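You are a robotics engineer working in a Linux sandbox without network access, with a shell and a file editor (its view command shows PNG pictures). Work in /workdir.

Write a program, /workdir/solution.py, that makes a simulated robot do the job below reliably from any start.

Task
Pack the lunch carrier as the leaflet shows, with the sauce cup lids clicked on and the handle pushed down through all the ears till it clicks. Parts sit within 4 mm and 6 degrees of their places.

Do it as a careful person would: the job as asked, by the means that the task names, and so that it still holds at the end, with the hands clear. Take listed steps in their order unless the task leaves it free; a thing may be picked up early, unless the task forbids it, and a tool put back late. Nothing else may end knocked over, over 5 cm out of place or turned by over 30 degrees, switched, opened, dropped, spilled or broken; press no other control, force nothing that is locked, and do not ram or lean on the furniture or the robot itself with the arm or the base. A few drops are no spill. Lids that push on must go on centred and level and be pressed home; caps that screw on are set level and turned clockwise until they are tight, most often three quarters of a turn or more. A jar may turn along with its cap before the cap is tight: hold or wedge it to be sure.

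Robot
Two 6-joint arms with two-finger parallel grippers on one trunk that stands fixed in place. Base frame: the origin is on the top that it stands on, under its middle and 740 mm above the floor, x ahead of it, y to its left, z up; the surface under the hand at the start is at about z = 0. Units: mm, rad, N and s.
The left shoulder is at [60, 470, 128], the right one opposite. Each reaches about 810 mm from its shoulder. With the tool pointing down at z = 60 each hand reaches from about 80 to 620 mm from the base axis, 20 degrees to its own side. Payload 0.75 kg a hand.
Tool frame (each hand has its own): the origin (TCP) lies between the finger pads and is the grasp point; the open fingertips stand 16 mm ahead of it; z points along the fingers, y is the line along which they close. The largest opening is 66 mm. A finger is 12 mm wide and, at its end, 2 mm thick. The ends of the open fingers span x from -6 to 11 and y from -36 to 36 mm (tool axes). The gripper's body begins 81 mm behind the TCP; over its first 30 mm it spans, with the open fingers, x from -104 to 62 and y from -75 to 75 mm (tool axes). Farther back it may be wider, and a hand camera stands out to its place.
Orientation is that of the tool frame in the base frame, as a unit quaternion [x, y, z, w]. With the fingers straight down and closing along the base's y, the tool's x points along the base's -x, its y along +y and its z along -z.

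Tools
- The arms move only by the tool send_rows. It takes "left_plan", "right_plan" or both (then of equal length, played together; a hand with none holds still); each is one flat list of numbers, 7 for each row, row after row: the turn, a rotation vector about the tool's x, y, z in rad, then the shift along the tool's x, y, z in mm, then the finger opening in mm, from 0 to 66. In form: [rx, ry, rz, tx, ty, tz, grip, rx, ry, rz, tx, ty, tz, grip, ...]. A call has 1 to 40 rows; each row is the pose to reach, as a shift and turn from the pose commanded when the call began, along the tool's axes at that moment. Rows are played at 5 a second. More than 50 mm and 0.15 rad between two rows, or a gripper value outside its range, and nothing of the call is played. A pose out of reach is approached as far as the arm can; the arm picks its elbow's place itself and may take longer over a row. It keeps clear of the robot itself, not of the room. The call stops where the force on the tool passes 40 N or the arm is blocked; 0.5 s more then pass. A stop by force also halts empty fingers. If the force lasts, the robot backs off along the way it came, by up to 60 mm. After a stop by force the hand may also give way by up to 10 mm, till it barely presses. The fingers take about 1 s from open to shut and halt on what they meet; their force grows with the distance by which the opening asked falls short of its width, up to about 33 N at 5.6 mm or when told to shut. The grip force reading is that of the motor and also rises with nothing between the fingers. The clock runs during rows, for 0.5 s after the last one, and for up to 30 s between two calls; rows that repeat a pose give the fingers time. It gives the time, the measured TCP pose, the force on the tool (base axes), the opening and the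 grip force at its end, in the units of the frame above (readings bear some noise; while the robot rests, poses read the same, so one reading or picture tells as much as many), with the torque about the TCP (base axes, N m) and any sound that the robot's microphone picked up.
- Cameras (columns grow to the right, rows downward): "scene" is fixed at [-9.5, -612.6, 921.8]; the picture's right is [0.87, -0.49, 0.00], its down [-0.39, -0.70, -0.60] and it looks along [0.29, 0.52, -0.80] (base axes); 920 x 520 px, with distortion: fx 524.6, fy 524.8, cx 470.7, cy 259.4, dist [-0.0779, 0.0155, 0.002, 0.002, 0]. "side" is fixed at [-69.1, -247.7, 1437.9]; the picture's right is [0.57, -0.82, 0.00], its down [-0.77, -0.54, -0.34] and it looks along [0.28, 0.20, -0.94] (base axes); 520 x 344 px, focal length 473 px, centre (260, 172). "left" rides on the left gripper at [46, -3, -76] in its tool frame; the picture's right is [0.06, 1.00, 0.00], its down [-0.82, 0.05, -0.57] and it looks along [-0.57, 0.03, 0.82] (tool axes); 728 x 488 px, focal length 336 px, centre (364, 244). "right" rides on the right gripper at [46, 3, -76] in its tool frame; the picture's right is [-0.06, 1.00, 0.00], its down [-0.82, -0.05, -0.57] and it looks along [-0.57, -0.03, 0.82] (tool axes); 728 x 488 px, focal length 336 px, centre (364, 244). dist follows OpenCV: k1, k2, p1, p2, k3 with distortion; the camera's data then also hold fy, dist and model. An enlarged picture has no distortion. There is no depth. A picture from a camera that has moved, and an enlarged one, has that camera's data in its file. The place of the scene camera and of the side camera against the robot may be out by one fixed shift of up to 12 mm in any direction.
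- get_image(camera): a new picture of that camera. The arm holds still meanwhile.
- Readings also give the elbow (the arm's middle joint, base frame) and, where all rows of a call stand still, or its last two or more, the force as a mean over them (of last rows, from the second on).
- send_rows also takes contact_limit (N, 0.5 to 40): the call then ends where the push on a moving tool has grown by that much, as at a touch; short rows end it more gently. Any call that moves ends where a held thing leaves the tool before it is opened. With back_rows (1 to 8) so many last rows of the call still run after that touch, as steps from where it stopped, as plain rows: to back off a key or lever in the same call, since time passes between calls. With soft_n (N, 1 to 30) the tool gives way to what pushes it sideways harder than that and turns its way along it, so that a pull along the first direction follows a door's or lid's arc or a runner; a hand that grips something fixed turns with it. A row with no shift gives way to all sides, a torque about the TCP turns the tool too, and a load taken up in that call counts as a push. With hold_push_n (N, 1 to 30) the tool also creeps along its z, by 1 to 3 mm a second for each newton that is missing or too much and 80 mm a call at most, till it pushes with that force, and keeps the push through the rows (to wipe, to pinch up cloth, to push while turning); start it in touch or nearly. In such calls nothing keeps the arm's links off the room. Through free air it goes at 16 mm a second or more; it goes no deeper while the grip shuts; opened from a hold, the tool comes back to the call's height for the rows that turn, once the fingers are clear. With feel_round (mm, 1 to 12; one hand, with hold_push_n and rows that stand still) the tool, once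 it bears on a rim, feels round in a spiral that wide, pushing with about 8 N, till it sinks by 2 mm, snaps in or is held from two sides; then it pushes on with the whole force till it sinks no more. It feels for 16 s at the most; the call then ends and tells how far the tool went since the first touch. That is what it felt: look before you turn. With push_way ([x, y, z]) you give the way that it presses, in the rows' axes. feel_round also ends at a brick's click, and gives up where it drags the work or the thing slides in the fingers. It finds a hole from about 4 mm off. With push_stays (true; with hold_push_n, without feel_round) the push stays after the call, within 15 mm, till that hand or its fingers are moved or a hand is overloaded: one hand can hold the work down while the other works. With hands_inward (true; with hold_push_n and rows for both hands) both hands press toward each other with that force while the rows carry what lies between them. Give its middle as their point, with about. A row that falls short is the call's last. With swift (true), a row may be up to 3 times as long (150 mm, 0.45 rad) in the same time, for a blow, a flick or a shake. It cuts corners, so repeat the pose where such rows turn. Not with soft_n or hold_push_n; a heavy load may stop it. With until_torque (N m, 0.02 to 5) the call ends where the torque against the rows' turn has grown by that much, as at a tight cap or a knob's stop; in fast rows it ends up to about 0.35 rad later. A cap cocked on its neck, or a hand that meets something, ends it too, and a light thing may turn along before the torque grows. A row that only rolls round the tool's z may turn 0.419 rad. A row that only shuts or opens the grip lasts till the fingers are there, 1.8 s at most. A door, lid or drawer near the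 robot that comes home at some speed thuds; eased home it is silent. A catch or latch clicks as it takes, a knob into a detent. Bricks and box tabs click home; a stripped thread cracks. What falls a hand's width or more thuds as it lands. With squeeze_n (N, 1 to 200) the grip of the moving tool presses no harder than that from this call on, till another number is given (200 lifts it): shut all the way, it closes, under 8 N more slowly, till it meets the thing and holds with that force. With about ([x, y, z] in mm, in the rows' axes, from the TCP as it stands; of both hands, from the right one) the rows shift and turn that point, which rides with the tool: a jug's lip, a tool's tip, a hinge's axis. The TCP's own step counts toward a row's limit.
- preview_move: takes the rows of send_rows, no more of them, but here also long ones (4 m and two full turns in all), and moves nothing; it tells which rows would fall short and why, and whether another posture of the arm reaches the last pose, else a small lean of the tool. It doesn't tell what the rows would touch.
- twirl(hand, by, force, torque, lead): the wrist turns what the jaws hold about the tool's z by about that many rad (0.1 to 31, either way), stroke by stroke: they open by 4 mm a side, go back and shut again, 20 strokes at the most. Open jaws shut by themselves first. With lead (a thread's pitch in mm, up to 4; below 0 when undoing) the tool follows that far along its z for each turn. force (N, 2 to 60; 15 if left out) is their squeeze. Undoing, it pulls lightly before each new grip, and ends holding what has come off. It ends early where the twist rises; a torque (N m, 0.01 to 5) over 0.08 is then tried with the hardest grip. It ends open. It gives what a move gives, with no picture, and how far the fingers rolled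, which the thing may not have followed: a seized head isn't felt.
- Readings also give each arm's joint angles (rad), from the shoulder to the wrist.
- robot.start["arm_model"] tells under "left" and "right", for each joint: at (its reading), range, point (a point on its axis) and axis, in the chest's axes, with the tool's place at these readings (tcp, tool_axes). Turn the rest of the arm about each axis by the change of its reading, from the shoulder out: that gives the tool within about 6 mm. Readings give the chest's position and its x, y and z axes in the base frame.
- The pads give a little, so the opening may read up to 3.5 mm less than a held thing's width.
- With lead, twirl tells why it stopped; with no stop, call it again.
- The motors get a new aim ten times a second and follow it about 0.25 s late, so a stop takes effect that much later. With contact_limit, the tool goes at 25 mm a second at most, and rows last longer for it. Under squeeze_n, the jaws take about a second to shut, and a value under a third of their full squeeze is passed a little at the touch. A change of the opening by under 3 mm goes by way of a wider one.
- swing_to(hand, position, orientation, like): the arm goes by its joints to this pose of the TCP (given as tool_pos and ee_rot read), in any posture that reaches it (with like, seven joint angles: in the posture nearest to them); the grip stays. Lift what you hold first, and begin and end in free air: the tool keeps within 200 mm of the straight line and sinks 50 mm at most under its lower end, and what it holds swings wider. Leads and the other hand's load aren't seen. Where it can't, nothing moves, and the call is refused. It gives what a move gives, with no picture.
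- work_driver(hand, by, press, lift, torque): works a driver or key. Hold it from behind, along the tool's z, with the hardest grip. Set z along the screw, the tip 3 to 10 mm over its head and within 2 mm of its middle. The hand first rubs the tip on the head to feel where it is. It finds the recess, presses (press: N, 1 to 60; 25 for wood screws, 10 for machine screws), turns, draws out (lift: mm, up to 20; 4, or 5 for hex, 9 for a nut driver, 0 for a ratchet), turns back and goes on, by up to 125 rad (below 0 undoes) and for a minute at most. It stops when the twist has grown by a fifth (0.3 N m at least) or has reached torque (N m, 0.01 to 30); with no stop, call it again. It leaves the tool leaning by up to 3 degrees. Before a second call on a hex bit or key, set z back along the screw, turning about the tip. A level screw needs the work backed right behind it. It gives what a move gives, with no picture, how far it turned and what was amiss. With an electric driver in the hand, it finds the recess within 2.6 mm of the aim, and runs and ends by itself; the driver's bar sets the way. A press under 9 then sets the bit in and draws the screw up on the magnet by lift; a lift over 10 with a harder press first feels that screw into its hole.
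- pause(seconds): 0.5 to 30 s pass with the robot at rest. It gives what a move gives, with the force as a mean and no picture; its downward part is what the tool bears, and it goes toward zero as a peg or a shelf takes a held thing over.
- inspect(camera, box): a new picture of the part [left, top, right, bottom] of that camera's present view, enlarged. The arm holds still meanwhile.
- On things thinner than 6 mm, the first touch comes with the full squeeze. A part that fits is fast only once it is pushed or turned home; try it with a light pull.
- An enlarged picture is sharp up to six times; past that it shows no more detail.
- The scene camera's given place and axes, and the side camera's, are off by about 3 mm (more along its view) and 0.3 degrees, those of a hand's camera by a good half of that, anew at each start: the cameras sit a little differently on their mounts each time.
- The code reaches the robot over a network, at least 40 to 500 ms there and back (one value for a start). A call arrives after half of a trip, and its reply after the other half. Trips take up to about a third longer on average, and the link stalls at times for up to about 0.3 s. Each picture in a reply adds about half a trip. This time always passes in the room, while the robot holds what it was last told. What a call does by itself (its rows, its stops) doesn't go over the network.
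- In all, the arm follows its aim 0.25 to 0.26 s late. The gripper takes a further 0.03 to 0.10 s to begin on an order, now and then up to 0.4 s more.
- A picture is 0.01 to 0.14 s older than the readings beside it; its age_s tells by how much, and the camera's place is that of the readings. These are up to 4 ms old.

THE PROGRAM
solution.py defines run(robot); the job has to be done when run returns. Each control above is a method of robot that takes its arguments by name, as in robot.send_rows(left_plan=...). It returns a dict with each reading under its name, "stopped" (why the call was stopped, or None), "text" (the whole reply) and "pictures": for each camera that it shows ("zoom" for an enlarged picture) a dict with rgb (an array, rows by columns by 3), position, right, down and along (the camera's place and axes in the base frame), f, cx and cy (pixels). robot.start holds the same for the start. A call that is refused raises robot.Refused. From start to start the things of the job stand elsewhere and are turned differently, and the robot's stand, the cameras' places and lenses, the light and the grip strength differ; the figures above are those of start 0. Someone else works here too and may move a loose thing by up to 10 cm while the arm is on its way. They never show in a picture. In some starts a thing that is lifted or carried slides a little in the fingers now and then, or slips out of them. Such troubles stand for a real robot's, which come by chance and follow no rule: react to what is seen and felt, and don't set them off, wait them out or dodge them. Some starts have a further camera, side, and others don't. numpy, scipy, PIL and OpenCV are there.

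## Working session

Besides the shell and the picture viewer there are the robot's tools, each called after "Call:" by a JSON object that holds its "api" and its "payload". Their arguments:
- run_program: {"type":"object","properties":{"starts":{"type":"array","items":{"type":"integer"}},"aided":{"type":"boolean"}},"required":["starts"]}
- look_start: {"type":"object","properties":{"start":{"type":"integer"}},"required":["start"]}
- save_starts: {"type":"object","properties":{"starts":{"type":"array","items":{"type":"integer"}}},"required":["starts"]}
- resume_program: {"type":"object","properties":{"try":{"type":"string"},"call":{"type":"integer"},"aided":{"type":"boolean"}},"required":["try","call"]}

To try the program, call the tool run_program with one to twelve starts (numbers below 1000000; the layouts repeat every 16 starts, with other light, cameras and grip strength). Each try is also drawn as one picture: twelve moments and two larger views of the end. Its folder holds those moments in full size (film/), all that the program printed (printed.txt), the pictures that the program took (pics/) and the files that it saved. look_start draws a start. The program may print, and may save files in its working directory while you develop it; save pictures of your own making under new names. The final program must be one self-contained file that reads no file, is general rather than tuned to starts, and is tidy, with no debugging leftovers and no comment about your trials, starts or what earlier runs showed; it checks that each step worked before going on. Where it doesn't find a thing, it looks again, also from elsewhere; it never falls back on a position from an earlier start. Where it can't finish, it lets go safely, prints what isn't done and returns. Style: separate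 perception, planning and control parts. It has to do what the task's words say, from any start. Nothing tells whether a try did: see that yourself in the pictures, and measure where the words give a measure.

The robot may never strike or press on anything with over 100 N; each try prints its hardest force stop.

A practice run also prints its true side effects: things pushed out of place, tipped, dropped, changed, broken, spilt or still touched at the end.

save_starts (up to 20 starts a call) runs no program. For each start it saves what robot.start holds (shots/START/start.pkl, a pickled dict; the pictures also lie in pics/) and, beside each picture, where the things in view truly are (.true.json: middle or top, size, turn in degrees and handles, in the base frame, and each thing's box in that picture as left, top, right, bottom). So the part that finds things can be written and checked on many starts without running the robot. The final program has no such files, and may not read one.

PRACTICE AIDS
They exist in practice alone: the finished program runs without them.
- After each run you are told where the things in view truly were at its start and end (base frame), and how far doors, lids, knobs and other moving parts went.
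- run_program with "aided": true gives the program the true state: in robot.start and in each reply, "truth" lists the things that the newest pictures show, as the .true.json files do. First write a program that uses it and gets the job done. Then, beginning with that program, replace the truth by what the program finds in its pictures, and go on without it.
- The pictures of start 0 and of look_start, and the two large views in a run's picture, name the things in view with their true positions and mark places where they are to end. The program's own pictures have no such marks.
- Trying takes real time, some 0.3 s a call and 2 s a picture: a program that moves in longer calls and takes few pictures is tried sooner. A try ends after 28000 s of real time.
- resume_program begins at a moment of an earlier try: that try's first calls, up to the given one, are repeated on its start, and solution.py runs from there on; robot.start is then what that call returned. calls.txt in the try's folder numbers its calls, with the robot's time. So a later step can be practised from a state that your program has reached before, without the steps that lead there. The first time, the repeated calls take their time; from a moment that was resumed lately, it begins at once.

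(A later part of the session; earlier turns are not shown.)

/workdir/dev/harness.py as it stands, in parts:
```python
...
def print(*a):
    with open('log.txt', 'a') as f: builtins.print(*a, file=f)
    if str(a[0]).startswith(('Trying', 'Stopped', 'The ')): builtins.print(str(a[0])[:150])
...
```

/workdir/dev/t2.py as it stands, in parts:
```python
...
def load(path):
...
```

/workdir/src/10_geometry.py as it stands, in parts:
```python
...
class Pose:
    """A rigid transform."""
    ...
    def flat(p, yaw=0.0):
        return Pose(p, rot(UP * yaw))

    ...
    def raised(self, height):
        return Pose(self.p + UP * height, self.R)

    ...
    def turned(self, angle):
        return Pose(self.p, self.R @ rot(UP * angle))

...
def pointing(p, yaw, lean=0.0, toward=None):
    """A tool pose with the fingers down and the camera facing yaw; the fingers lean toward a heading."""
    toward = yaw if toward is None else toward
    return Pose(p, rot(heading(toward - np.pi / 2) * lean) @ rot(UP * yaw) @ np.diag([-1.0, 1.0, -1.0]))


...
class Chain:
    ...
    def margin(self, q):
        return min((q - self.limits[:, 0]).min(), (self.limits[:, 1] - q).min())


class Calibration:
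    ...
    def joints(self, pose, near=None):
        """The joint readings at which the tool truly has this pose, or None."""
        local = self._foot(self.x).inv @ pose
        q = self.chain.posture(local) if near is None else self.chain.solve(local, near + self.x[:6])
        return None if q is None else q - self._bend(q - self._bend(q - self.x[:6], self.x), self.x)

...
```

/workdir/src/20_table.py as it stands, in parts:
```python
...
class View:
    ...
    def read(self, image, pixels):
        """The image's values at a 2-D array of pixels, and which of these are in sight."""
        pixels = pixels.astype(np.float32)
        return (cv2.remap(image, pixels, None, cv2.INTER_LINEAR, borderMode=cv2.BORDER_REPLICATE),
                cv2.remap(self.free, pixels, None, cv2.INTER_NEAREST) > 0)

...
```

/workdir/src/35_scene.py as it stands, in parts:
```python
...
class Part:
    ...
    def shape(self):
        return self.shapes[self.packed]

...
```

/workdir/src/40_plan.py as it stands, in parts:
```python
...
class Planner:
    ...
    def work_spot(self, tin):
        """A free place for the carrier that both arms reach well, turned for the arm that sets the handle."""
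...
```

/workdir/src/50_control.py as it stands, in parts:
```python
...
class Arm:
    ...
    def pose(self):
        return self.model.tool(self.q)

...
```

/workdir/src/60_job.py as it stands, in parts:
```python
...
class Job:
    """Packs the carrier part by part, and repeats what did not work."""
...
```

```bash
cd /workdir && ls dev | tr '\n' ' '; ls shots/4 shots/4/pics; python3 - <<'E'
import json,glob
for s in range(16):
    T={}
    for f in glob.glob('shots/%d/pics/*.true.json'%s):
        d=json.load(open(f)); d=d if isinstance(d,list) else d.get('things',d)
        for t in d: T[(t['name'],tuple(t['centre']))]=t
    print(s,' '.join('%s%s/%d'%(t['name'][:2]+t['name'][-1],[int(c) for c in t['centre'][:2]],t['yaw']) for t in T.values() if t['name'] in('carrier handle','teal tin','cream tin','yellow tin','tin lid','leaflet')))
import pickle
st=pickle.load(open('shots/4/start.pkl','rb')); print(st['arm_model']['right'])
E
grep -A8 "^STEP 7 spring roll after call 249" runs/015_start13/log.txt | grep -v fit | cut -c1-150;  grep -A14 "^STEP 8 spring roll after call 284" runs/015_start7/log.txt | grep -v fit | cut -c1-150; grep -A70 "^STEP 11" runs/015_start13/log.txt | cut -c1-210
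```

```text
a1.py a10.py a11.py a12.py a13.py a14.py a2.py a3.py a4.py a5.py a6.py a7.py a8.py a9.py base.py e1.py e2.py e3.py e4.py e5.py ed.py ev.py fv.py harness.py kin.py lib0.py mk.sh mont.py reg.py rel.py replay.py rolls.py sl.py sol.py sv_1.pkl sv_13.pkl sv_2.pkl sv_6.pkl t1.py t2.py t3.py t4.py t5.py t6.py t7.py t8.py t9.py tile.py tr.py true0.pkl views0.pkl x1.py shots/4:
pics
start.pkl

shots/4/pics:
000_left.json
000_left.png
000_left.true.json
000_right.json
000_right.png
000_right.true.json
000_scene.json
000_scene.png
000_scene.true.json
000_side.json
000_side.png
000_side.true.json
0 ten[260, -72]/-88 crn[165, 95]/-6 yen[456, 54]/3 tid[348, -469]/148 cae[446, -195]/-82 let[665, 182]/-87
1 ten[278, 42]/-99 crn[198, 241]/113 yen[372, 230]/97 tid[429, -245]/5 cae[489, -66]/-67 let[666, 274]/-88
2 ten[261, -38]/-94 crn[95, 154]/-96 yen[467, 74]/178 tid[297, -415]/-145 cae[416, -135]/-73 let[676, 137]/-91
3 ten[288, -77]/-90 crn[193, 148]/-69 yen[432, 71]/-90 tid[466, -377]/33 cae[444, -175]/-82 let[638, 119]/-89
4 ten[243, -42]/-76 crn[219, 134]/91 yen[426, 83]/68 tid[485, -368]/-55 cae[426, -125]/-113 let[652, 253]/-87
5 ten[286, -76]/-85 crn[167, 138]/-5 yen[353, 93]/84 tid[486, -393]/139 cae[475, -168]/-79 let[625, 190]/-93
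6 ten[260, -72]/-93 crn[183, 162]/73 yen[410, 15]/-97 tid[382, -470]/-42 cae[397, -184]/-91 let[632, 276]/-97
7 ten[181, -75]/-28 crn[163, 140]/-172 yen[379, 122]/-89 tid[536, -386]/61 cae[425, -159]/-88 let[660, 143]/-92
8 ten[163, -78]/156 crn[151, 106]/-103 yen[448, 121]/131 tid[449, -334]/93 cae[483, -152]/-108
9 ten[225, -68]/-90 crn[181, 121]/-98 yen[446, 74]/-147 tid[534, -383]/112 cae[427, -184]/-103
10 ten[281, -92]/-88 crn[248, 104]/-73 yen[462, 57]/-98 tid[415, -412]/-140 cae[422, -169]/-75 let[662, 158]/-92
11 ten[224, -47]/86 crn[125, 151]/38 yen[433, 53]/-95 tid[384, -466]/59 cae[457, -171]/-95 let[655, 118]/-95
12 ten[206, -64]/8 crn[180, 123]/-66 yen[440, 51]/21 tid[426, -458]/-146 cae[411, -172]/-69 let[667, 82]/-91
13 ten[230, -63]/143 crn[293, 119]/96 yen[453, 68]/-104 tid[522, -352]/-52 cae[438, -151]/-82 let[651, 231]/-87
14 ten[227, -20]/20 crn[171, 169]/-63 yen[436, 87]/157 tid[508, -342]/11 cae[457, -109]/-98 let[658, 235]/-95
15 ten[220, 35]/-42 crn[221, 222]/82 yen[423, 127]/171 tid[463, -246]/7 cae[423, -66]/-77 let[638, 190]/-84
{'at': [1.07984, 0.63495, 0.0, 0.36198, 0.00192, 2.1677, 1.07024], 'range': [[-3.05433, 3.05433], [-1.81514, 1.22173], [0.0, 0.0], [0.03491, 3.10669], [-3.05433, 3.05433], [-1.8326, 2.19911], [-3.05433, 3.05433]], 'point': [[60.0, -470.0, -48.0], [60.0, -470.0, 0.0], [60.0, -470.0, 0.0], [166.5, -270.8, 206.2], [245.7, -122.7, 314.8], [285.3, -48.6, 369.1], [284.0, -50.7, 264.4]], 'axis': [[0.0, 0.0, 1.0], [-0.8819, 0.4714, 0.0], [0.0, 0.0, 0.0], [-0.8819, 0.4714, 0.0], [0.3959, 0.7406, 0.5429], [-0.8824, 0.4705, 0.0017], [-0.0124, -0.0196, -0.9997]], 'slides': [False, False, False, False, False, False, False], 'tcp': [282.9, -52.5, 169.4], 'tool_axes': [[-0.9999, -0.0098, 0.0117], [-0.01, 0.9998, -0.0195], [-0.0116, -0.0196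, -0.9997]]}
STEP 7 spring roll after call 249 t=457 cpu 20
   go #253 miss [-0.7 -1.   0.3]
   go #256 miss [-0.3 -0.  -0.4]
   go #257 miss [ 0.1  1.6 -0.7]
   grip #258 right width 30.0 force 8.3
   go #259 miss [-0.5 -0.7  0. ] held [ 0.3  0.9 15.1] yaw -0.1 tilt [-0.  -0.1] F [-2.2, -2.7, 1.8] 
STEP 8 spring roll after call 284 t=480 cpu 22
   go #288 miss [1.2 0.8 3.3]
   go #291 miss [-0.3  0.5  0.6]
   go #292 miss [-0.1 -0.1  0.1]
   grip #293 right width 30.0 force 6.4
   go #294 miss [-1.2  1.6  1.5] held [-1.7  1.1 15.9] yaw -0.0 tilt [ 0.  -0.2] F [0.4, -0.6, 3.2] 
   go #295 miss [ 0.6 -0.2 -0.7] held [ 0.6  0.1 13.7] yaw -0.0 tilt [0.1 0. ] F [0.1, 1.6, 2.6] 
   go #299 miss [-0.2 -0.8 -0.9] held [ 0.6 -0.8  4.5] yaw 0.0 tilt [-0.3  0. ] F [-0.1, 0.8, 2.6] 
   grip #300 right width 33.9 force 0.0
   go #301 miss [0.4 0.5 0.1]
STEP 11 carrier handle after call 364 t=693 cpu 25
   fit158 Handle v1 share 0.75 moved [-0.2 -1.1  0. ] [0.  0.  0.4] -> [ 436.  -149.2   10. ]
   go #368 miss [-0.8 -1.5 -3.1]
   fit159 Handle v1 share 0.88 moved [-0.2  0.5  0. ] [-0.  -0.  -0.4] -> [ 435.7 -148.7   10. ]
   fit160 Handle v2 share 0.86 moved [ 0.2 -0.5  0. ] [0. 0. 0.] -> [ 435.9 -149.1   10. ]
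   go #371 miss [-1.3 -0.3  0.2]
   go #372 miss [-0.6  0.7  0.6]
   grip #373 right width 15.2 force 32.9
   go #374 miss [-0.9  2.  -3.7] held [265.8 -51.3  62.1] yaw -64.0 tilt [0.6 0.1] F [-4.5, -5.3, -6.3] te[194, -20, 26]/163/0 cr[194, -21, 72]/162/0 ye[194, -21, 118]/163/0 ca[437, -149, 179]/-81/2
   fit161 Handle v3 share 0.83 moved [-0.9 -0.4 -0.4] [-0. -0. -0.] -> [   2.  -104.6  153.7]
   fit162 WholeHandle v3 share 0.76 moved [ 0.1 -1.1 -0.8] [ 0.5 -0.1 -0.3] -> [  2.8 -97.6 158.2]
   fit163 TinLid v3 share 0.91 moved [ 0.1  0.8 -0. ] [-0.  0. -0.] -> [194.9 -16.3 138.9]
   go #389 miss [-1.2  0.6  3.4] held [ -1.    1.4 137. ] yaw 0.1 tilt [-0.1 -0.4] F [-1.9, -8.1, -6.7] te[194, -20, 26]/163/0 cr[194, -21, 72]/162/0 ye[194, -21, 118]/163/0 ca[192, -19, 253]/-17/0
   go #390 miss [-0.2  0.1 -1.1] held [ -0.6  -1.  132.5] yaw -0.3 tilt [0.1 0.3] F [3.7, 11.6, 5.7] te[194, -20, 26]/163/0 cr[194, -21, 72]/162/0 ye[194, -21, 118]/163/0 ca[193, -20, 248]/-18/0
   go #391 miss [0.9 0.5 0.6] held [  0.3   1.3 134.2] yaw -0.3 tilt [ 0.1 -0.2] F [3.3, 11.6, 6.3] te[194, -20, 26]/163/0 cr[194, -21, 72]/162/0 ye[194, -21, 118]/163/0 ca[194, -19, 250]/-18/0
   go #392 miss [ 0.5  0.  -0.2] held [  0.9  -0.  133.4] yaw 0.2 tilt [-0.1  0. ] F [2.9, 11.3, 6.0] te[194, -20, 26]/163/0 cr[194, -21, 72]/162/0 ye[194, -21, 118]/163/0 ca[194, -20, 249]/-17/0
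   fit164 WholeHandle v1 share 0.85 moved [ 0.1 -0.1  0. ] [-0.3  0.   0.1] -> [  2.9 -97.7 158.2]
   fit165 WholeHandle v1 share 0.85 moved [-0.1 -2.2 -1.1] [ 0.2  0.2 -0.2] -> [  2.6 -99.8 157.1]
   go #396 miss [ 2.9 -2.1  5.1] held [  6.1   1.6 124.7] yaw -0.3 tilt [-0.8 -0.8] F [3.2, 8.1, 7.1] te[194, -20, 26]/163/0 cr[194, -21, 72]/162/0 ye[194, -21, 118]/163/0 ca[199, -17, 241]/-18/3
   go #397 miss [-0.4 -1.  -2.5] held [ -0.8  -2.7 117.1] yaw -0.4 tilt [0.2 0.5] F [-0.4, -3.1, 0.1] te[194, -20, 26]/163/0 cr[194, -21, 72]/162/0 ye[194, -21, 118]/163/0 ca[194, -17, 234]/-18/2
   go #398 miss [-0.8  0.9 -2.8] held [ -1.3  -0.4 116.8] yaw 0.2 tilt [0.1 0.3] F [2.9, 11.7, 4.7] te[194, -20, 26]/163/0 cr[194, -21, 72]/162/0 ye[194, -21, 118]/163/0 ca[193, -15, 234]/-17/2
   go #399 miss [ 1.2 -0.7 -0.6] held [  3.   -0.4 118.9] yaw 0.1 tilt [-0.5  0. ] F [3.7, 11.3, 4.9] te[194, -20, 26]/163/0 cr[194, -21, 72]/162/0 ye[194, -21, 118]/163/0 ca[197, -16, 236]/-17/2
   go #400 miss [-1.4 -0.8  5.5] held [ -3.9   1.2 125.2] yaw -0.4 tilt [ 0.9 -0.7] F [2.1, 9.4, 7.7] te[194, -20, 26]/163/0 cr[194, -21, 72]/162/0 ye[194, -21, 118]/163/0 ca[192, -15, 242]/-18/3
   go #401 miss [-0.3  0.1 -2.8] held [  0.6  -1.2 116.8] yaw -0.0 tilt [-0.3  0.3] F [0.5, 0.0, 1.0] te[194, -20, 26]/163/0 cr[194, -21, 72]/162/0 ye[194, -21, 118]/163/0 ca[195, -17, 233]/-18/2
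   go #402 miss [ 1.3 -0.4  8.5] held [  3.    2.5 114. ] yaw 0.0 tilt [-0.6 -0.8] F [4.2, 7.6, 10.0] te[194, -20, 26]/163/0 cr[194, -21, 72]/162/0 ye[194, -21, 118]/163/0 ca[196, -16, 231]/-17/2
   go #403 miss [-0.3  1.2  0.6] held [  1.6   3.3 122.6] yaw 0.0 tilt [-0.4 -0.7] F [-2.4, -9.7, -8.5] te[194, -20, 26]/163/0 cr[194, -21, 72]/162/0 ye[194, -21, 118]/163/0 ca[195, -15, 239]/-17/2
   fit166 Handle v3 share 0.79 moved [ 0.2  0.6 -0.6] [0. 0. 0.] -> [  3.1 -97.  157.6]
   fit167 WholeHandle v3 share 0.83 moved [ 0.1 -0.1 -0.5] [ 0.4 -0.   0.1] -> [  5.2 -93.  159.5]
   fit168 TinLid v3 share 0.86 moved [-0.3 -0.3  0. ] [-0.  0. -0.] -> [194.5 -16.6 138.9]
   go #416 miss [ 0.8  1.2 -3.5] held [  0.2   0.6 116.1] yaw 0.1 tilt [0.1 0.2] F [3.7, 10.8, 3.3] te[194, -20, 26]/163/0 cr[194, -21, 72]/162/0 ye[194, -21, 118]/163/0 ca[193, -20, 231]/-17/0
   go #417 miss [-0.  -0.1 -0.3] held [  0.3   0.3 105.3] yaw 0.1 tilt [0.1 0.3] F [3.8, 10.8, 4.6] te[194, -20, 26]/163/0 cr[194, -21, 72]/162/0 ye[194, -21, 118]/163/0 ca[193, -20, 221]/-17/0
   go #418 miss [ 0.9  0.1 -0.8] held [ 1.2 -1.  72.5] yaw -0.3 tilt [-0.1  0.4] F [4.6, 9.6, 2.7] te[194, -20, 26]/163/0 cr[194, -21, 72]/162/0 ye[194, -21, 118]/163/0 ca[194, -21, 188]/-17/1
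   go #419 miss [-0.7 -0.6  0.9] held [ 0.6 -1.7 60.2] yaw -0.2 tilt [-0.1  0.4] F [3.6, 9.5, 2.0] te[194, -20, 26]/163/0 cr[194, -21, 72]/162/0 ye[194, -21, 118]/163/0 ca[193, -22, 176]/-17/1
   go #420 miss [ 0.2 -0.9 -1. ] held [ 0.5 -0.5 26. ] yaw -0.4 tilt [ 0.  -0.1] F [1.1, 4.5, 2.7] te[194, -20, 26]/163/0 cr[194, -21, 72]/162/0 ye[194, -21, 118]/163/0 ca[193, -21, 142]/-18/0
   go #421 miss [-0.2  0.3  1.4] held [-0.6 -0.2 14.5] yaw -0.4 tilt [ 0.3 -0.1] F [-0.5, -0.1, 2.5] te[194, -20, 26]/163/0 cr[194, -21, 72]/162/0 ye[194, -21, 118]/163/0 ca[193, -21, 130]/-18/0
   go #422 miss [0.4 0.1 2.9] held [0.  1.1 2.9] yaw -0.3 tilt [ 0.1 -0.3] F [-0.5, 1.3, 2.8] te[194, -20, 26]/163/0 cr[194, -21, 72]/162/0 ye[194, -21, 118]/163/0 ca[194, -20, 118]/-18/0
   #423 heard: snap
   press #423 4  held [1.  1.1 1.4] yaw 0.1 tilt [-0.  -0.2] F [1.2, 4.0, 7.3] te[194, -20, 26]/163/0 cr[194, -21, 72]/162/0 ye[194, -21, 118]/163/0 ca[194, -20, 117]/-17/0
   press #424 -4  held [1.2 1.2 1.4] yaw 0.1 tilt [-0.1 -0.2] F [0.7, 1.9, 4.1] te[194, -20, 26]/163/0 cr[194, -21, 72]/162/0 ye[194, -21, 118]/163/0 ca[194, -20, 117]/-17/0
   grip #425 right width 40.0 force 0.1
   go #426 miss [-0.2 -0.1  0.6]
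   fit169 WholeHandle v1 share 0.83 moved [ 0.6 -2.   0.8] [-0.5  0.2  0.2] -> [194.7 -19.8  19.8]
  TRUE teal tin [ 0.3 -1.  26. ] yaw 0 tilt 0; cream tin [ 0.  0. 72.] yaw -1 tilt 0; yellow tin [  0.   0. 118.] yaw 0 tilt 0; tin lid [  0.6  -1.9 155. ] yaw 23 tilt 0; sauce cup [  0.5 -29.1  23. ] yaw -31 t
  SEEN teal tin [-0.   1.5 -0. ] yaw 0.6; yellow tin [ 0.   0.  92.6] yaw 0.0; cream tin [ 0.7  0.9 46.3] yaw 0.1; carrier handle [ 0.  0. 19.] yaw 0.0; tin lid [  0.1   1.2 138.9] yaw -90.0; sauce cup lid [ -0
```

```bash
cd /workdir && cat > dev/fake.py <<'E'
exec(open('dev/base.py').read())
import json
def truth(s):
    T={}
    for f in glob.glob('shots/%d/pics/*.true.json'%s):
        d=json.load(open(f)); d=d if isinstance(d,list) else d.get('things',d)
        for t in d: T[(t['name'],tuple(t['centre']))]=t
    return list(T.values())
class R: pass
def fake(s):
    r=R(); r.start=pickle.load(open('shots/%d/start.pkl'%s,'rb')); r.Refused=KeyError
    job=Job(r); T=truth(s); sc=job.scene
    for p in sc.parts:
        t=[t for t in T if t['name']==p.name]
        if not t: continue
        t=t[0]; T.remove(t); p.pose=Pose.flat(t['centre'][:2]+[p.shape.foot],np.radians(t['yaw']))
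    sc.holder=sc.handle.pose.raised(-10)
    for t in T:
        if t['name']=='leaflet': sc.leaflet=Pose.flat((t['centre'][0]-70,t['centre'][1],0),np.radians(t['yaw']+90))
    return job
E
cat > dev/h1.py <<'E'
exec(open('dev/fake.py').read())
for s in range(16):
    job=fake(s); sc=job.scene; arm=job.arms[1]; pl=job.planner
    spot=pl.work_spot(sc.tins[0]); o=[]
    H=sc.handle.pose
    if H.R[0,1]<0: H=H.turned(np.pi)
    for cam in (0,np.pi):
      for lean in (0.6,0.85):
        tool=pointing((0,0,184),cam,lean,np.pi/2)
        qs=[arm.model.joints(p@tool) for p in (H,H.raised(90),spot.raised(19),spot.raised(175))]
        o.append(' '.join('    ---   ' if q is None else '%.2f/%5.2f'%(arm.chain.margin(q),q[5]) for q in qs))
    print(s,spot.p[:2],int(np.degrees(spot.yaw)),'\n  ',o[0],'|',o[1],'\n  ',o[2],'|',o[3])
E
python3 dev/h1.py
```

```text
0 [265. -20.] -24 
   0.68/ 2.38 0.81/ 2.25 1.13/ 1.57 0.86/ 1.57 | 0.29/ 2.77 0.56/ 2.49 1.22/ 1.57 1.25/ 1.57 
   1.14/-0.76 1.03/-0.89 1.13/-1.57 0.86/-1.57 | 1.20/-0.37 1.26/-0.65 1.22/-1.57 1.25/-1.57
1 [230.  10.] -19 
   0.77/ 2.10 0.71/ 2.00 1.08/ 1.57 0.84/ 1.57 | 0.67/ 2.39 0.87/ 2.18 1.18/ 1.57 1.20/ 1.57 
   0.77/-1.04 0.71/-1.14 1.08/-1.57 0.84/-1.57 | 0.87/-0.75 0.90/-0.96 1.18/-1.57 1.20/-1.57
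2 [200.   0.] -16 
   0.72/ 2.34 0.84/ 2.21 1.14/ 1.57 0.87/ 1.57 | 0.33/ 2.72 0.61/ 2.45 1.20/ 1.57 1.27/ 1.57 
   1.10/-0.80 1.03/-0.93 1.14/-1.57 0.87/-1.57 | 1.16/-0.42 1.22/-0.69 1.20/-1.57 1.26/-1.57
3 [255. -10.] -22 
   0.64/ 2.42 0.77/ 2.28 1.11/ 1.57 0.85/ 1.57 | 0.26/ 2.80 0.53/ 2.53 1.21/ 1.57 1.23/ 1.57 
   1.10/-0.72 1.00/-0.86 1.11/-1.57 0.85/-1.57 | 1.16/-0.34 1.21/-0.62 1.21/-1.57 1.23/-1.57
4 [160. -30.] -12 
       ---    0.21/ 2.85 1.27/ 1.57 0.91/ 1.57 |     ---    0.06/ 2.99 1.06/ 1.57 1.29/ 1.57 
   0.80/-0.12 0.53/-0.29 1.27/-1.57 0.91/-1.57 | 0.83/ 0.07 0.64/-0.15 1.06/-1.57 1.29/-1.57
5 [235.   5.] -20 
   0.77/ 2.28 0.89/ 2.17 1.09/ 1.57 0.84/ 1.57 | 0.40/ 2.65 0.66/ 2.39 1.19/ 1.57 1.21/ 1.57 
   1.02/-0.86 1.01/-0.98 1.09/-1.57 0.84/-1.57 | 1.09/-0.49 1.14/-0.75 1.19/-1.57 1.21/-1.57
6 [250.   0.] -22 
   0.34/ 2.71 0.51/ 2.55 1.09/ 1.57 0.84/ 1.57 |     ---    0.27/ 2.79 1.18/ 1.57 1.21/ 1.57 
   1.17/-0.43 0.91/-0.59 1.09/-1.57 0.84/-1.57 | 1.20/-0.09 1.07/-0.35 1.18/-1.57 1.21/-1.57
7 [200. -25.] -17 
   0.44/ 2.61 0.59/ 2.46 1.22/ 1.57 0.89/ 1.57 | 0.10/ 2.96 0.35/ 2.70 1.12/ 1.57 1.28/ 1.57 
   1.07/-0.53 0.92/-0.68 1.22/-1.57 0.89/-1.57 | 1.12/-0.18 1.12/-0.44 1.12/-1.57 1.28/-1.57
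8 [265. -15.] -24 
   0.22/ 2.83 0.40/ 2.66 1.12/ 1.57 0.86/ 1.57 |     ---    0.21/ 2.84 1.21/ 1.57 1.24/ 1.57 
   0.81/-0.31 0.64/-0.48 1.12/-1.57 0.86/-1.57 | 0.84/-0.07 0.82/-0.30 1.21/-1.57 1.24/-1.57
9 [240. -20.] -21 
   0.20/ 2.85 0.36/ 2.69 1.16/ 1.57 0.88/ 1.57 |     ---    0.16/ 2.90 1.18/ 1.57 1.28/ 1.57 
   1.04/-0.29 0.79/-0.45 1.16/-1.57 0.88/-1.57 | 1.08/-0.01 0.92/-0.24 1.18/-1.57 1.28/-1.57
10 [185. -25.] -15 
   0.74/ 2.31 0.87/ 2.19 1.23/ 1.57 0.90/ 1.57 | 0.34/ 2.71 0.63/ 2.43 1.10/ 1.57 1.28/ 1.57 
   1.16/-0.83 1.05/-0.95 1.23/-1.57 0.90/-1.57 | 1.18/-0.43 1.28/-0.71 1.10/-1.57 1.29/-1.57
11 [200.   0.] -16 
   0.39/ 2.66 0.55/ 2.51 1.14/ 1.57 0.87/ 1.57 | 0.07/ 2.98 0.32/ 2.73 1.20/ 1.57 1.26/ 1.57 
   1.00/-0.48 0.86/-0.63 1.14/-1.57 0.87/-1.57 | 1.05/-0.16 1.06/-0.41 1.20/-1.57 1.26/-1.57
12 [195. -40.] -17 
   0.88/ 2.18 0.98/ 2.07 1.27/ 1.57 0.91/ 1.57 | 0.48/ 2.57 0.77/ 2.29 1.06/ 1.57 1.29/ 1.57 
   1.21/-0.96 1.10/-1.07 1.27/-1.57 0.91/-1.57 | 1.12/-0.57 1.34/-0.85 1.06/-1.57 1.29/-1.57
13 [190. -15.] -15 
   0.59/ 2.47 0.73/ 2.33 1.20/ 1.57 0.89/ 1.57 | 0.22/ 2.83 0.49/ 2.57 1.14/ 1.57 1.28/ 1.57 
   1.05/-0.67 0.97/-0.81 1.20/-1.57 0.89/-1.57 | 1.11/-0.31 1.17/-0.57 1.14/-1.57 1.28/-1.57
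14 [200.  -5.] -16 
   0.31/ 2.75 0.47/ 2.58 1.16/ 1.57 0.87/ 1.57 |     ---    0.27/ 2.78 1.18/ 1.57 1.28/ 1.57 
   0.82/-0.39 0.69/-0.56 1.16/-1.57 0.87/-1.57 | 0.86/-0.13 0.88/-0.36 1.19/-1.57 1.28/-1.57
15 [200.   0.] -16 
   0.58/ 2.47 0.72/ 2.33 1.14/ 1.57 0.87/ 1.57 | 0.26/ 2.80 0.50/ 2.56 1.20/ 1.57 1.27/ 1.57 
   0.88/-0.67 0.86/-0.81 1.14/-1.57 0.87/-1.57 | 0.95/-0.34 0.98/-0.58 1.20/-1.57 1.27/-1.57
```

```bash
cd /workdir && grep -A42 "^STEP recover after call 281" runs/015_start9/log.txt | cut -c1-260; grep -A12 "^STEP 2" runs/015_start5/log.txt | head -12 | cut -c1-200; python3 dev/ev.py 015 | cut -c1-150
```

```text
STEP recover after call 281 t=538 cpu 21
   grip #282 right width 19.0 force 0.6
   go #283 miss [-1.   0.9  5.8]
   fit128 Tin v2 share 0.93 moved [-0.1 -7.9  0. ] [-0.  -0.  -1.2] -> [238.3 -26.   46.3]
   fit129 PackedRoll v2 share 0.68 moved [1.5 0.8 0. ] [-0.   0.  -1.2] -> [227.8 -50.5  53.3]
   fit130 Tin v2 share 0.93 moved [ 0.1 -0.1  0.3] [-0.2 -0.2  0. ] -> [238.3 -26.1  46.6]
  TRUE teal tin [-0.1 -2.2 26. ] yaw 1 tilt 0; cream tin [ 0.  0. 72.] yaw 0 tilt 0; sauce cup [-0.1 27.3 23. ] yaw -89 tilt 0; sauce cup [  0.5 -28.2  23. ] yaw 3 tilt 0; spring roll [ 1.2 26.8 67. ] yaw 2 tilt 42; sauce cup lid [-0.1 27.3 36. ] yaw 47 tilt 0
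  SEEN teal tin [ 2.2 -7.  -0. ] yaw 1.8; cream tin [ 0.   0.  46.3] yaw 0.0; sauce cup lid [  3.5 -34.   30. ] yaw -88.6; sauce cup lid [ 1.5 21.6 30. ] yaw -88.3; sauce cup [  3.5 -34.    7. ] yaw -88.6; sauce cup [ 1.5 21.6  7. ] yaw -88.3; spring roll [-0.
STEP 6 cream tin after call 287 t=546 cpu 22
   fit131 Tin v1 share 0.98 moved [ 0.5 -0.4  0. ] [ 0. -0. -0.] -> [238.7 -26.3  46.3]
   go #294 miss [-1.9 -0.7 -3.8]
   fit132 Tin v1 share 1.00 moved [-0.1  0.1 -0. ] [ 0. -0. -0.] -> [238.6 -26.3  46.3]
   fit133 Tin v2 share 0.99 moved [ 0.1 -0.  -0. ] [ 0. -0.  0.] -> [238.6 -26.3  46.3]
   go #297 miss [ 1.   1.4 -0.3]
   go #298 miss [ 0.9 -0.2  4. ]
   go #299 miss [-1.4  0.4 -2. ]
   go #300 miss [-1.3  0.3  0.4]
   grip #301 left width 1.4 force 28.8
   go #302 miss [ 1.  -0.1 -2. ] held [-1.  -0.5  8. ] yaw 0.0 tilt [0.1 0.3] F [1.3, -3.3, 1.3] 
   go #303 miss [ 1.4 -0.6 -1. ] held [-1.5  0.1  9. ] yaw 0.3 tilt [-0.1 -0.1] F [2.8, -5.2, 1.6] 
   go #304 miss [-0.   0.6  0.8] held [ 0.1 -0.4 10.8] yaw 0.2 tilt [ 0.1 -0.2] F [1.2, -1.5, 1.8] 
   fit134 Tin v2 share 0.91 moved [-0.2 -0.1  0.4] [ 0.1  0.2 -0. ] -> [ 3.9 -0.1 42.1]
   go #308 miss [-0.  -2.4  6.1] held [-0.8  2.1  3.1] yaw 0.1 tilt [ 1.  -0.7] F [1.8, -1.8, 8.4] 
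   grip #309 left width 9.9 force 0.0
   go #310 miss [ 3.1 -1.9 -0.3]
   fit135 Tin v2 share 0.47 moved [ 0.2 -1.9  0. ] [0.  0.  0.3] -> [239.2 -22.8  46.3]
   fit136 PackedRoll v2 share 0.07 moved [-3.   1.9  0. ] [-0.  -0.  -0.1] -> [225.  -50.6  53.3]
   fit137 PackedRoll v2 share 0.35 moved [-0.8 -4.6  0. ] [-0.  -0.   6.9] -> [228.2 -42.1  53.3]
   fit138 PackedRoll v2 share 0.42 moved [-0.4 -0.3  0. ] [0.  0.  4.2] -> [227.8 -42.4  53.3]
   TROUBLE ('the spring roll is not to be seen',) ['advance', 'advance', 'pack', 'look_over_work', 'follow_carrier', 'find']
Trying again: the spring roll is not to be seen
  TRUE teal tin [-1.1  2.8 26. ] yaw -2 tilt 0; cream tin [ 0.  0. 74.] yaw 0 tilt 7; sauce cup [ 0.5 32.3 23. ] yaw 88 tilt 0; sauce cup [ -1.8 -23.2  23. ] yaw 0 tilt 0; spring roll [ 1.7 26.3 67. ] yaw 2 tilt 49; sauce cup lid [ 0.5 32.3 36. ] yaw 44 tilt 0
  SEEN teal tin [ 0.8 -2.1 -0. ] yaw -0.1; cream tin [ 0.   0.  46.3] yaw 0.0; sauce cup lid [  1.3 -29.1  30. ] yaw 89.5; sauce cup lid [ 1.  26.5 30. ] yaw 89.8; sauce cup [  1.3 -29.1   7. ] yaw 89.5; sauce cup [ 1.  26.5  7. ] yaw 89.8
STEP recover after call 314 t=602 cpu 22
   fit139 Tin v2 share 0.47 moved [-0.1  0.1  0. ] [ 0.  0. -0.] -> [239.1 -22.7  46.3]
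   fit140 Tin v2 share 0.96 moved [-0.6  4.5  2.2] [6.7 0.4 0. ] -> [238.5 -18.2  48.5]
  TRUE teal tin [-1.1  2.8 26. ] yaw -2 tilt 0; cream tin [ 0.  0. 74.] yaw 0 tilt 7; sauce cup [ 0.5 32.3 23. ] yaw 88 tilt 0; sauce cup [ -1.8 -23.2  23. ] yaw 0 tilt 0; spring roll [ 1.7 26.3 67. ] yaw 2 tilt 49; sauce cup lid [ 0.5 32.3 36. ] yaw 44 tilt 0
  SEEN teal tin [ 0.8 -2.1 -0. ] yaw -0.1; cream tin [ 0.   0.  46.3] yaw 0.0; sauce cup lid [  1.3 -29.1  30. ] yaw 89.5; sauce cup lid [ 1.  26.5 30. ] yaw 89.8; sauce cup [  1.3 -29.1   7. ] yaw 89.5; sauce cup [ 1.  26.5  7. ] yaw 89.8
STEP survey after call 318 t=606 cpu 23
   TROUBLE ('not to be seen: spring roll',) ['run', 'work', 'work', 'advance', 'advance', 'survey']
Trying again: not to be seen: spring roll
  TRUE teal tin [-1.1  2.8 26. ] yaw -2 tilt 0; cream tin [ 0.  0. 74.] yaw 0 tilt 7; sauce cup [ 0.5 32.3 23. ] yaw 88 tilt 0; sauce cup [ -1.8 -23.2  23. ] yaw 0 tilt 0; spring roll [ 1.7 26.3 67. ] yaw 2 tilt 49; sauce cup lid [ 0.5 32.3 36. ] yaw 44 tilt 0
  SEEN teal tin [ 0.8 -2.1 -0. ] yaw -0.1; cream tin [ 0.   0.  46.3] yaw 0.0; sauce cup lid [  1.3 -29.1  30. ] yaw 89.5; sauce cup lid [ 1.  26.5 30. ] yaw 89.8; sauce cup [  1.3 -29.1   7. ] yaw 89.5; sauce cup [ 1.  26.5  7. ] yaw 89.8
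STEP 2 sauce cup after call 65 t=100 cpu 15
   fit39 Cup v1 share 1.00 moved [ 0.2 -0.1  0. ] [-0. -0. -0.] -> [337.1 237.7   0. ]
   go #72 miss [-1.   0.5 -0.6]
   fit40 Cup v1 share 0.00 moved [0. 0. 0.] [0. 0. 0.] -> [337.1 237.7   0. ]
   fit41 Cup v1 share 0.00 moved [0. 0. 0.] [0. 0. 0.] -> [337.1 237.7   0. ]
   TROUBLE ('the sauce cup is not to be seen',) ['work', 'advance', 'advance', 'pack', 'take_hold', 'find']
Trying again: the sauce cup is not to be seen
  TRUE teal tin [ 0.  0. 26.] yaw 0 tilt 0
  SEEN teal tin [ 0.  0. -0.] yaw 0.0
STEP recover after call 77 t=117 cpu 15
  TRUE teal tin [ 0.  0. 26.] yaw 0 tilt 0
  SEEN teal tin [ 0.  0. -0.] yaw 0.0
runs/015_start10
  #262 t=478 stopped in row 5 (right hand): the held thing left the tool; the comma []
  #278 t=501 stopped in row 5 (right hand): the held thing left the tool; the comma []
runs/015_start13
  #243 t=449 stopped in row 6 (right hand): the held thing left the tool; the comma []
runs/015_start4
runs/015_start5
  #72 t=112 sauce cup [332.0, 238.0, 16.0] -> [276.0, 319.0, 16.0] hand 111
  #123 t=187 stopped in row 10 (left hand): the held thing left the tool; the comma []
  #489 t=856 carrier handle [475.0, -164.0, 146.0] -> [521.0, -208.0, 23.0] hand 252
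  #490 t=858 carrier handle [521.0, -208.0, 23.0] -> [520.0, -206.0, 12.0] hand 263
runs/015_start7
  #278 t=472 stopped in row 6 (right hand): the held thing left the tool; the comma []
  #416 t=756 carrier handle [423.0, -155.0, 139.0] -> [417.0, -201.0, 102.0] hand 102
  #471 t=845 carrier handle [417.0, -202.0, 102.0] -> [419.0, -203.0, 173.0] hand 95
  #479 t=874 carrier handle [342.0, -246.0, 199.0] -> [416.0, -201.0, 163.0] hand 95
  #480 t=876 carrier handle [416.0, -201.0, 163.0] -> [418.0, -202.0, 146.0] hand 95
  #481 t=879 carrier handle [418.0, -202.0, 146.0] -> [418.0, -202.0, 102.0] hand 95
  #532 t=1002 carrier handle [417.0, -198.0, 146.0] -> [417.0, -198.0, 102.0] hand 95
  #547 t=1029 carrier handle [416.0, -197.0, 102.0] -> [417.0, -198.0, 178.0] hand 96
  #554 t=1054 carrier handle [231.0, -3.0, 256.0] -> [342.0, -245.0, 196.0] hand 95
  #555 t=1058 carrier handle [342.0, -245.0, 196.0] -> [416.0, -197.0, 160.0] hand 95
  #556 t=1059 carrier handle [416.0, -197.0, 160.0] -> [418.0, -198.0, 146.0] hand 95
  #579 t=1113 carrier handle [232.0, -1.0, 255.0] -> [340.0, -246.0, 194.0] hand 95
  #600 t=1157 carrier handle [416.0, -199.0, 102.0] -> [417.0, -199.0, 176.0] hand 96
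  #607 t=1182 carrier handle [232.0, -2.0, 254.0] -> [343.0, -247.0, 197.0] hand 96
  #608 t=1186 carrier handle [343.0, -247.0, 197.0] -> [417.0, -198.0, 162.0] hand 96
  #609 t=1188 carrier handle [417.0, -198.0, 162.0] -> [417.0, -199.0, 145.0] hand 96
  #610 t=1190 carrier handle [417.0, -199.0, 145.0] -> [416.0, -199.0, 102.0] hand 96
  #657 t=1302 carrier handle [232.0, -2.0, 255.0] -> [342.0, -244.0, 199.0] hand 95
  #682 t=1361 carrier handle [237.0, -4.0, 255.0] -> [339.0, -249.0, 195.0] hand 95
  #683 t=1365 carrier handle [339.0, -249.0, 195.0] -> [418.0, -196.0, 162.0] hand 95
  #709 t=1428 carrier handle [335.0, -251.0, 197.0] -> [416.0, -200.0, 162.0] hand 95
runs/015_start9
  #40 t=70 teal tin [225.0, -68.0, 26.0] -> [149.0, -68.0, 26.0] hand 105
  #41 t=71 teal tin [149.0, -68.0, 26.0] -> [132.0, -68.0, 26.0] hand 118
  #281 t=538 stopped in row 7 (right hand): the held thing left the tool; the comma []
```

```bash
cd /workdir && awk '/^STEP 4/{c=1} /^STEP 5/{c=0} c==1' runs/015_start9/log.txt | cut -c1-150 | sed -n '8,60p' | grep -v "TRUE\|SEEN"; awk '/^STEP 5/{c=1} /^STEP 6/{c=0} c==1' runs/015_start10/log.txt | cut -c1-150 | sed -n '8,60p'| grep -v "TRUE\|SEEN"
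```

```text
   go #138 miss [-1.3  0.7 -2.8]
   go #139 miss [ 1.6 -0.7  1.5]
   go #140 miss [-0.7 -0.1 -0.2]
   grip #141 left width 49.6 force 28.4
   go #142 miss [ 1.  -0.3 -0.4] held [-271.6  102.1   14.6] yaw 51.7 tilt [0.2 0.5] F [0.2, 1.3, -6.2] 
   fit71 CupLid v2 share 0.99 moved [-0.  -0.1  0.7] [-0.1 -0.  -0. ] -> [ 1.8 -0.1 19.9]
   fit72 Tin v2 share 0.75 moved [-0.4 -0.5 -0. ] [ 0.  -0.  -0.2] -> [238.5 -19.4  -0. ]
   fit73 PackedCup v2 share 0.92 moved [-0.1  1.  -0. ] [-0.  0. -0.] -> [248.4   5.9   7. ]
   fit74 PackedCup v2 share 1.00 moved [0.1 0.8 0. ] [ 0.  0. -0.] -> [227.  -44.8   7. ]
   go #147 miss [-0.2 -0.5  0.7] held [ 0.5 -0.  26.7] yaw 0.1 tilt [0.1 0. ] F [-0.3, -0.7, 1.7] 
   go #148 miss [ 0.1 -0.9  0. ] held [ 0.8  0.5 12. ] yaw 0.1 tilt [-0.1 -0.1] F [0.3, -2.6, 3.4] 
   go #149 miss [-0.3  1.2  0.1] held [-1.1 -0.8 12.1] yaw -0.3 tilt [0.3 0.2] F [-0.9, 0.3, 2.9] 
   go #150 miss [ 0.8 -0.9  0.2] held [ 0.6  1.2 12.2] yaw -0.2 tilt [-0.3 -0.3] F [0.5, -2.8, 2.5] 
   go #151 miss [-0.4  0.7  0. ] held [-0.6 -0.8 12. ] yaw -0.1 tilt [0.2 0.3] F [1.5, -1.5, 3.4] 
   go #152 miss [-0.6 -0.3 -0.8] held [ 0.5 -0.4 11.2] yaw 0.1 tilt [ 0.  -0.1] F [0.6, 0.2, 3.1] 
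   fit75 CupLid v2 share 0.88 moved [-0.1 -0.   0.2] [ 0.1  0.3 -0. ] -> [ 1.7 -0.1 20.2]
   go #156 miss [ 0.3 -1.   3.8] held [1.6 0.2 2.8] yaw 0.2 tilt [-0.1 -0.3] F [0.9, -1.4, 8.4] 
   press #157 4  held [1.6 0.2 1.5] yaw 0.2 tilt [-0.1 -0.3] F [2.7, -4.6, 15.1] 
   press #158 4  held [1.5 0.1 1.4] yaw 0.2 tilt [ 0.1 -0.1] F [-1.9, 6.6, 14.8] 
   press #159 4  held [1.5 0.1 1.3] yaw 0.2 tilt [ 0.1 -0.1] F [-2.2, 6.4, 16.9] 
   press #160 -12  held [ 0.9 -0.3  1.4] yaw 0.2 tilt [ 0.3 -0.2] F [-0.3, 3.0, 6.5] 
   go #161 miss [-0.8 -0.2  1.3] held [ 0.5 -0.7 56.3] yaw 0.1 tilt [-0.1 -0.1] F [-0.3, 1.2, -5.7] 
   fit76 CupLid v2 share 0.24 moved [-0.2  0.  -0.2] [-0.  -0.1  0. ] -> [ 1.5 -0.1 19.9]
   fit77 CupLid v2 share 1.00 moved [-1.1 -0.  -0.3] [ 0.3 -6.5  0. ] -> [ 0.5 -0.1 19.9]
   fit78 Tin v2 share 0.78 moved [-0.1 -0.2 -0. ] [ 0.  -0.  -0.1] -> [238.4 -19.5  -0. ]
   fit79 PackedCup v2 share 0.97 moved [-1.8  0.1  0. ] [-0.  0.  0.] -> [246.6   5.7   7. ]
   fit80 PackedCup v2 share 1.00 moved [0.2 0.1 0. ] [ 0.  0. -0.] -> [227.1 -44.9   7. ]
   go #165 miss [ 1.  -0.  -0.7] held [-0.3  0.8 25.3] yaw 0.2 tilt [-0.1  0.2] F [-4.2, 14.6, -2.2] 
   go #166 miss [-0.9  0.2 -1. ] held [ 0.2 -0.9 11. ] yaw 0.1 tilt [-0.1  0.1] F [1.4, -2.0, 3.1] 
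   go #167 miss [-0.9 -1.5  1.9] held [ 1.7 -0.1 13.9] yaw -0.5 tilt [ 0.  -0.2] F [0.8, -2.2, 2.4] 
   go #168 miss [-0.6 -0.5 -2.4] held [ 0.6 -0.4  9.6] yaw -0.4 tilt [0.  0.1] F [1.1, -3.3, 2.8] 
   fit81 CupLid v2 share 1.00 moved [ 0.4  0.  -0.4] [ 0.  -0.2  0. ] -> [ 0.9 -0.1 19.4]
   #172 heard: snap
   go #172 miss [0.1 1.8 1.3] held [-1.7 -1.   0.3] yaw -0.3 tilt [0.1 0.4] F [-0.3, 0.0, 4.3] 
   go #173 miss [-1.   3.4 -2. ] held [-2.9 -2.4  5. ] yaw 0.3 tilt [0.2 0.4] F [-1.9, 4.7, 0.7] 
   go #174 miss [-0.5 -0.7 -0.8] held [ 0.8 -0.2  6.2] yaw -0.2 tilt [0.1 0. ] F [0.4, -1.1, 2.8] 
   go #175 miss [-0.2  0.1  0.3] held [ 0.8 -0.3  0.3] yaw -0.4 tilt [ 0.1 -0. ] F [1.4, -5.9, 8.7] 
   grip #176 left width 56.3 force 0.0
   go #177 miss [0.9 0.2 0.3]
   fit82 Tin v2 share 0.83 moved [ 0.2  0.3 -0. ] [-0.   0.   0.2] -> [238.6 -19.2  -0. ]
   fit83 PackedCup v2 share 0.94 moved [-0.1 -0.8  0. ] [ 0. -0.  0.] -> [227.3 -45.4   7. ]
   fit84 CupLid v2 share 0.95 moved [-0.3 -0.9  0. ] [-0.  0. -0.] -> [248.3   5.5  30. ]
   fit85 Tin v2 share 0.77 moved [ 0.   0.7 -0.7] [ 1.2 -0.4  0. ] -> [238.6 -18.5  -0.7]
   grip #166 left width 49.3 force 32.6
   go #167 miss [ 0.8 -0.7  3.8] held [-320.3  195.4   18.8] yaw 31.3 tilt [-0.3 -0.1] F [-0.3, 0.6, -5.4] 
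   fit76 CupLid v2 share 0.83 moved [-0.2 -0.   0.9] [ 0.1  0.1 -0. ] -> [ 2.5 -0.  19.5]
   fit77 CupLid v2 share 0.86 moved [-0.2  0.1  1.3] [-0.1 -0.4 -0. ] -> [ 2.5  0.1 19.9]
   fit78 Tin v2 share 0.65 moved [ 0.1 -0.6 -0. ] [ 0.  -0.  -0.4] -> [188.6 -28.9  -0. ]
   fit79 PackedCup v2 share 0.85 moved [-0.3  0.9 -0. ] [-0. -0. -0.] -> [195.8   0.4   7. ]
   fit80 CupLid v2 share 0.98 moved [ 0.5  0.4 -0. ] [-0. -0.  0.] -> [180.4 -55.2  30. ]
   go #172 miss [ 0.   0.1 -1.5] held [-0.2 -0.1 24.5] yaw -0.4 tilt [0.1 0.1] F [-0.1, -0.3, 3.4] 
   go #173 miss [-0.3  0.3 -0.2] held [-0.2 -0.4 11.8] yaw -0.1 tilt [0.  0.1] F [1.1, -1.6, 2.9] 
   fit81 CupLid v2 share 0.65 moved [0.1 0.  0.3] [ 0.   0.2 -0. ] -> [ 2.7  0.  19.8]
   fit82 CupLid v2 share 0.86 moved [-0.   0.3  0.1] [ 1.3  3.6 -0. ] -> [ 2.5  0.3 19.7]
   #177 heard: snap
   go #177 miss [-0.  -0.2  0.5] held [-0.1 -0.1 -0.4] yaw -0.1 tilt [3.5 1.3] F [0.7, -1.5, 4.6] 
   go #178 miss [-2.   0.6 -1. ] held [ 0.  -2.2  6. ] yaw 0.0 tilt [-0.2  0.4] F [-0.6, 0.1, 3.0] 
   go #179 miss [ 2.  -0.4  0.2] held [-0.2  2.   7.2] yaw -0.1 tilt [-0.1 -0.2] F [-0.1, -1.5, 2.9] 
   go #180 miss [-1.  -0.8 -0.8] held [ 1.2 -0.8  6.2] yaw -0.1 tilt [-0.2  0.1] F [0.7, -0.8, 2.6] 
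   go #181 miss [ 0.5 -0.5 -0.1] held [0.4 0.6 6.9] yaw 0.2 tilt [-0.1 -0.1] F [0.1, -1.8, 2.2] 
   go #182 miss [0.3 2.2 0.4] held [-2.1  0.3  0.4] yaw 0.4 tilt [ 0.5 -0. ] F [-1.6, 3.1, 6.3] 
   go #183 miss [ 0.1  1.3 -1.4] held [-1.4 -0.3  5.6] yaw 0.3 tilt [0.3 0.2] F [0.0, -1.8, 2.4] 
   go #184 miss [-0.6 -1.2 -0. ] held [ 1.3 -0.2  7. ] yaw -0.2 tilt [-0.1  0. ] F [0.8, -1.4, 3.0] 
   go #185 miss [-0.   0.8 -0.8] held [-0.8 -0.3  6.2] yaw -0.4 tilt [0.1 0.1] F [-0.3, -0.7, 2.9] 
   go #186 miss [-0.4  0.7  0.5] held [-1.4 -0.9  0.5] yaw -0.3 tilt [0.  0.1] F [-0.8, 0.5, 5.4] 
   go #187 miss [ 0.3  1.  -1.1] held [-1.  -0.   5.9] yaw 0.2 tilt [-0.  -0.1] F [0.2, -2.2, 2.5] 
   go #188 miss [ 0.6  0.  -0.7] held [-0.2  0.6  6.3] yaw 0.5 tilt [0. 0.] F [0.3, -1.0, 3.5] 
   go #189 miss [-0.2  0.1  0.5] held [-0.3  0.4  0.5] yaw 0.4 tilt [0.1 0. ] F [1.7, -3.9, 8.4] 
   grip #190 left width 56.3 force 0.0
   go #191 miss [-1.   0.1  0.2]
   fit83 Tin v2 share 0.72 moved [-0.   0.8 -0. ] [-0.   0.   0.4] -> [188.6 -28.1  -0. ]
   fit84 CupLid v2 share 0.80 moved [-0.2 -0.4 -0. ] [-0. -0.  0.] -> [180.4 -54.7  30. ]
   fit85 CupLid v2 share 0.99 moved [ 0.  -1.4 -0. ] [-0.  0.  0.] -> [196.8  -2.1  30. ]
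   fit86 Tin v2 share 0.72 moved [-0.   0.6 -1.2] [ 1.2 -0.3  0. ] -> [188.5 -27.4  -1.2]
```

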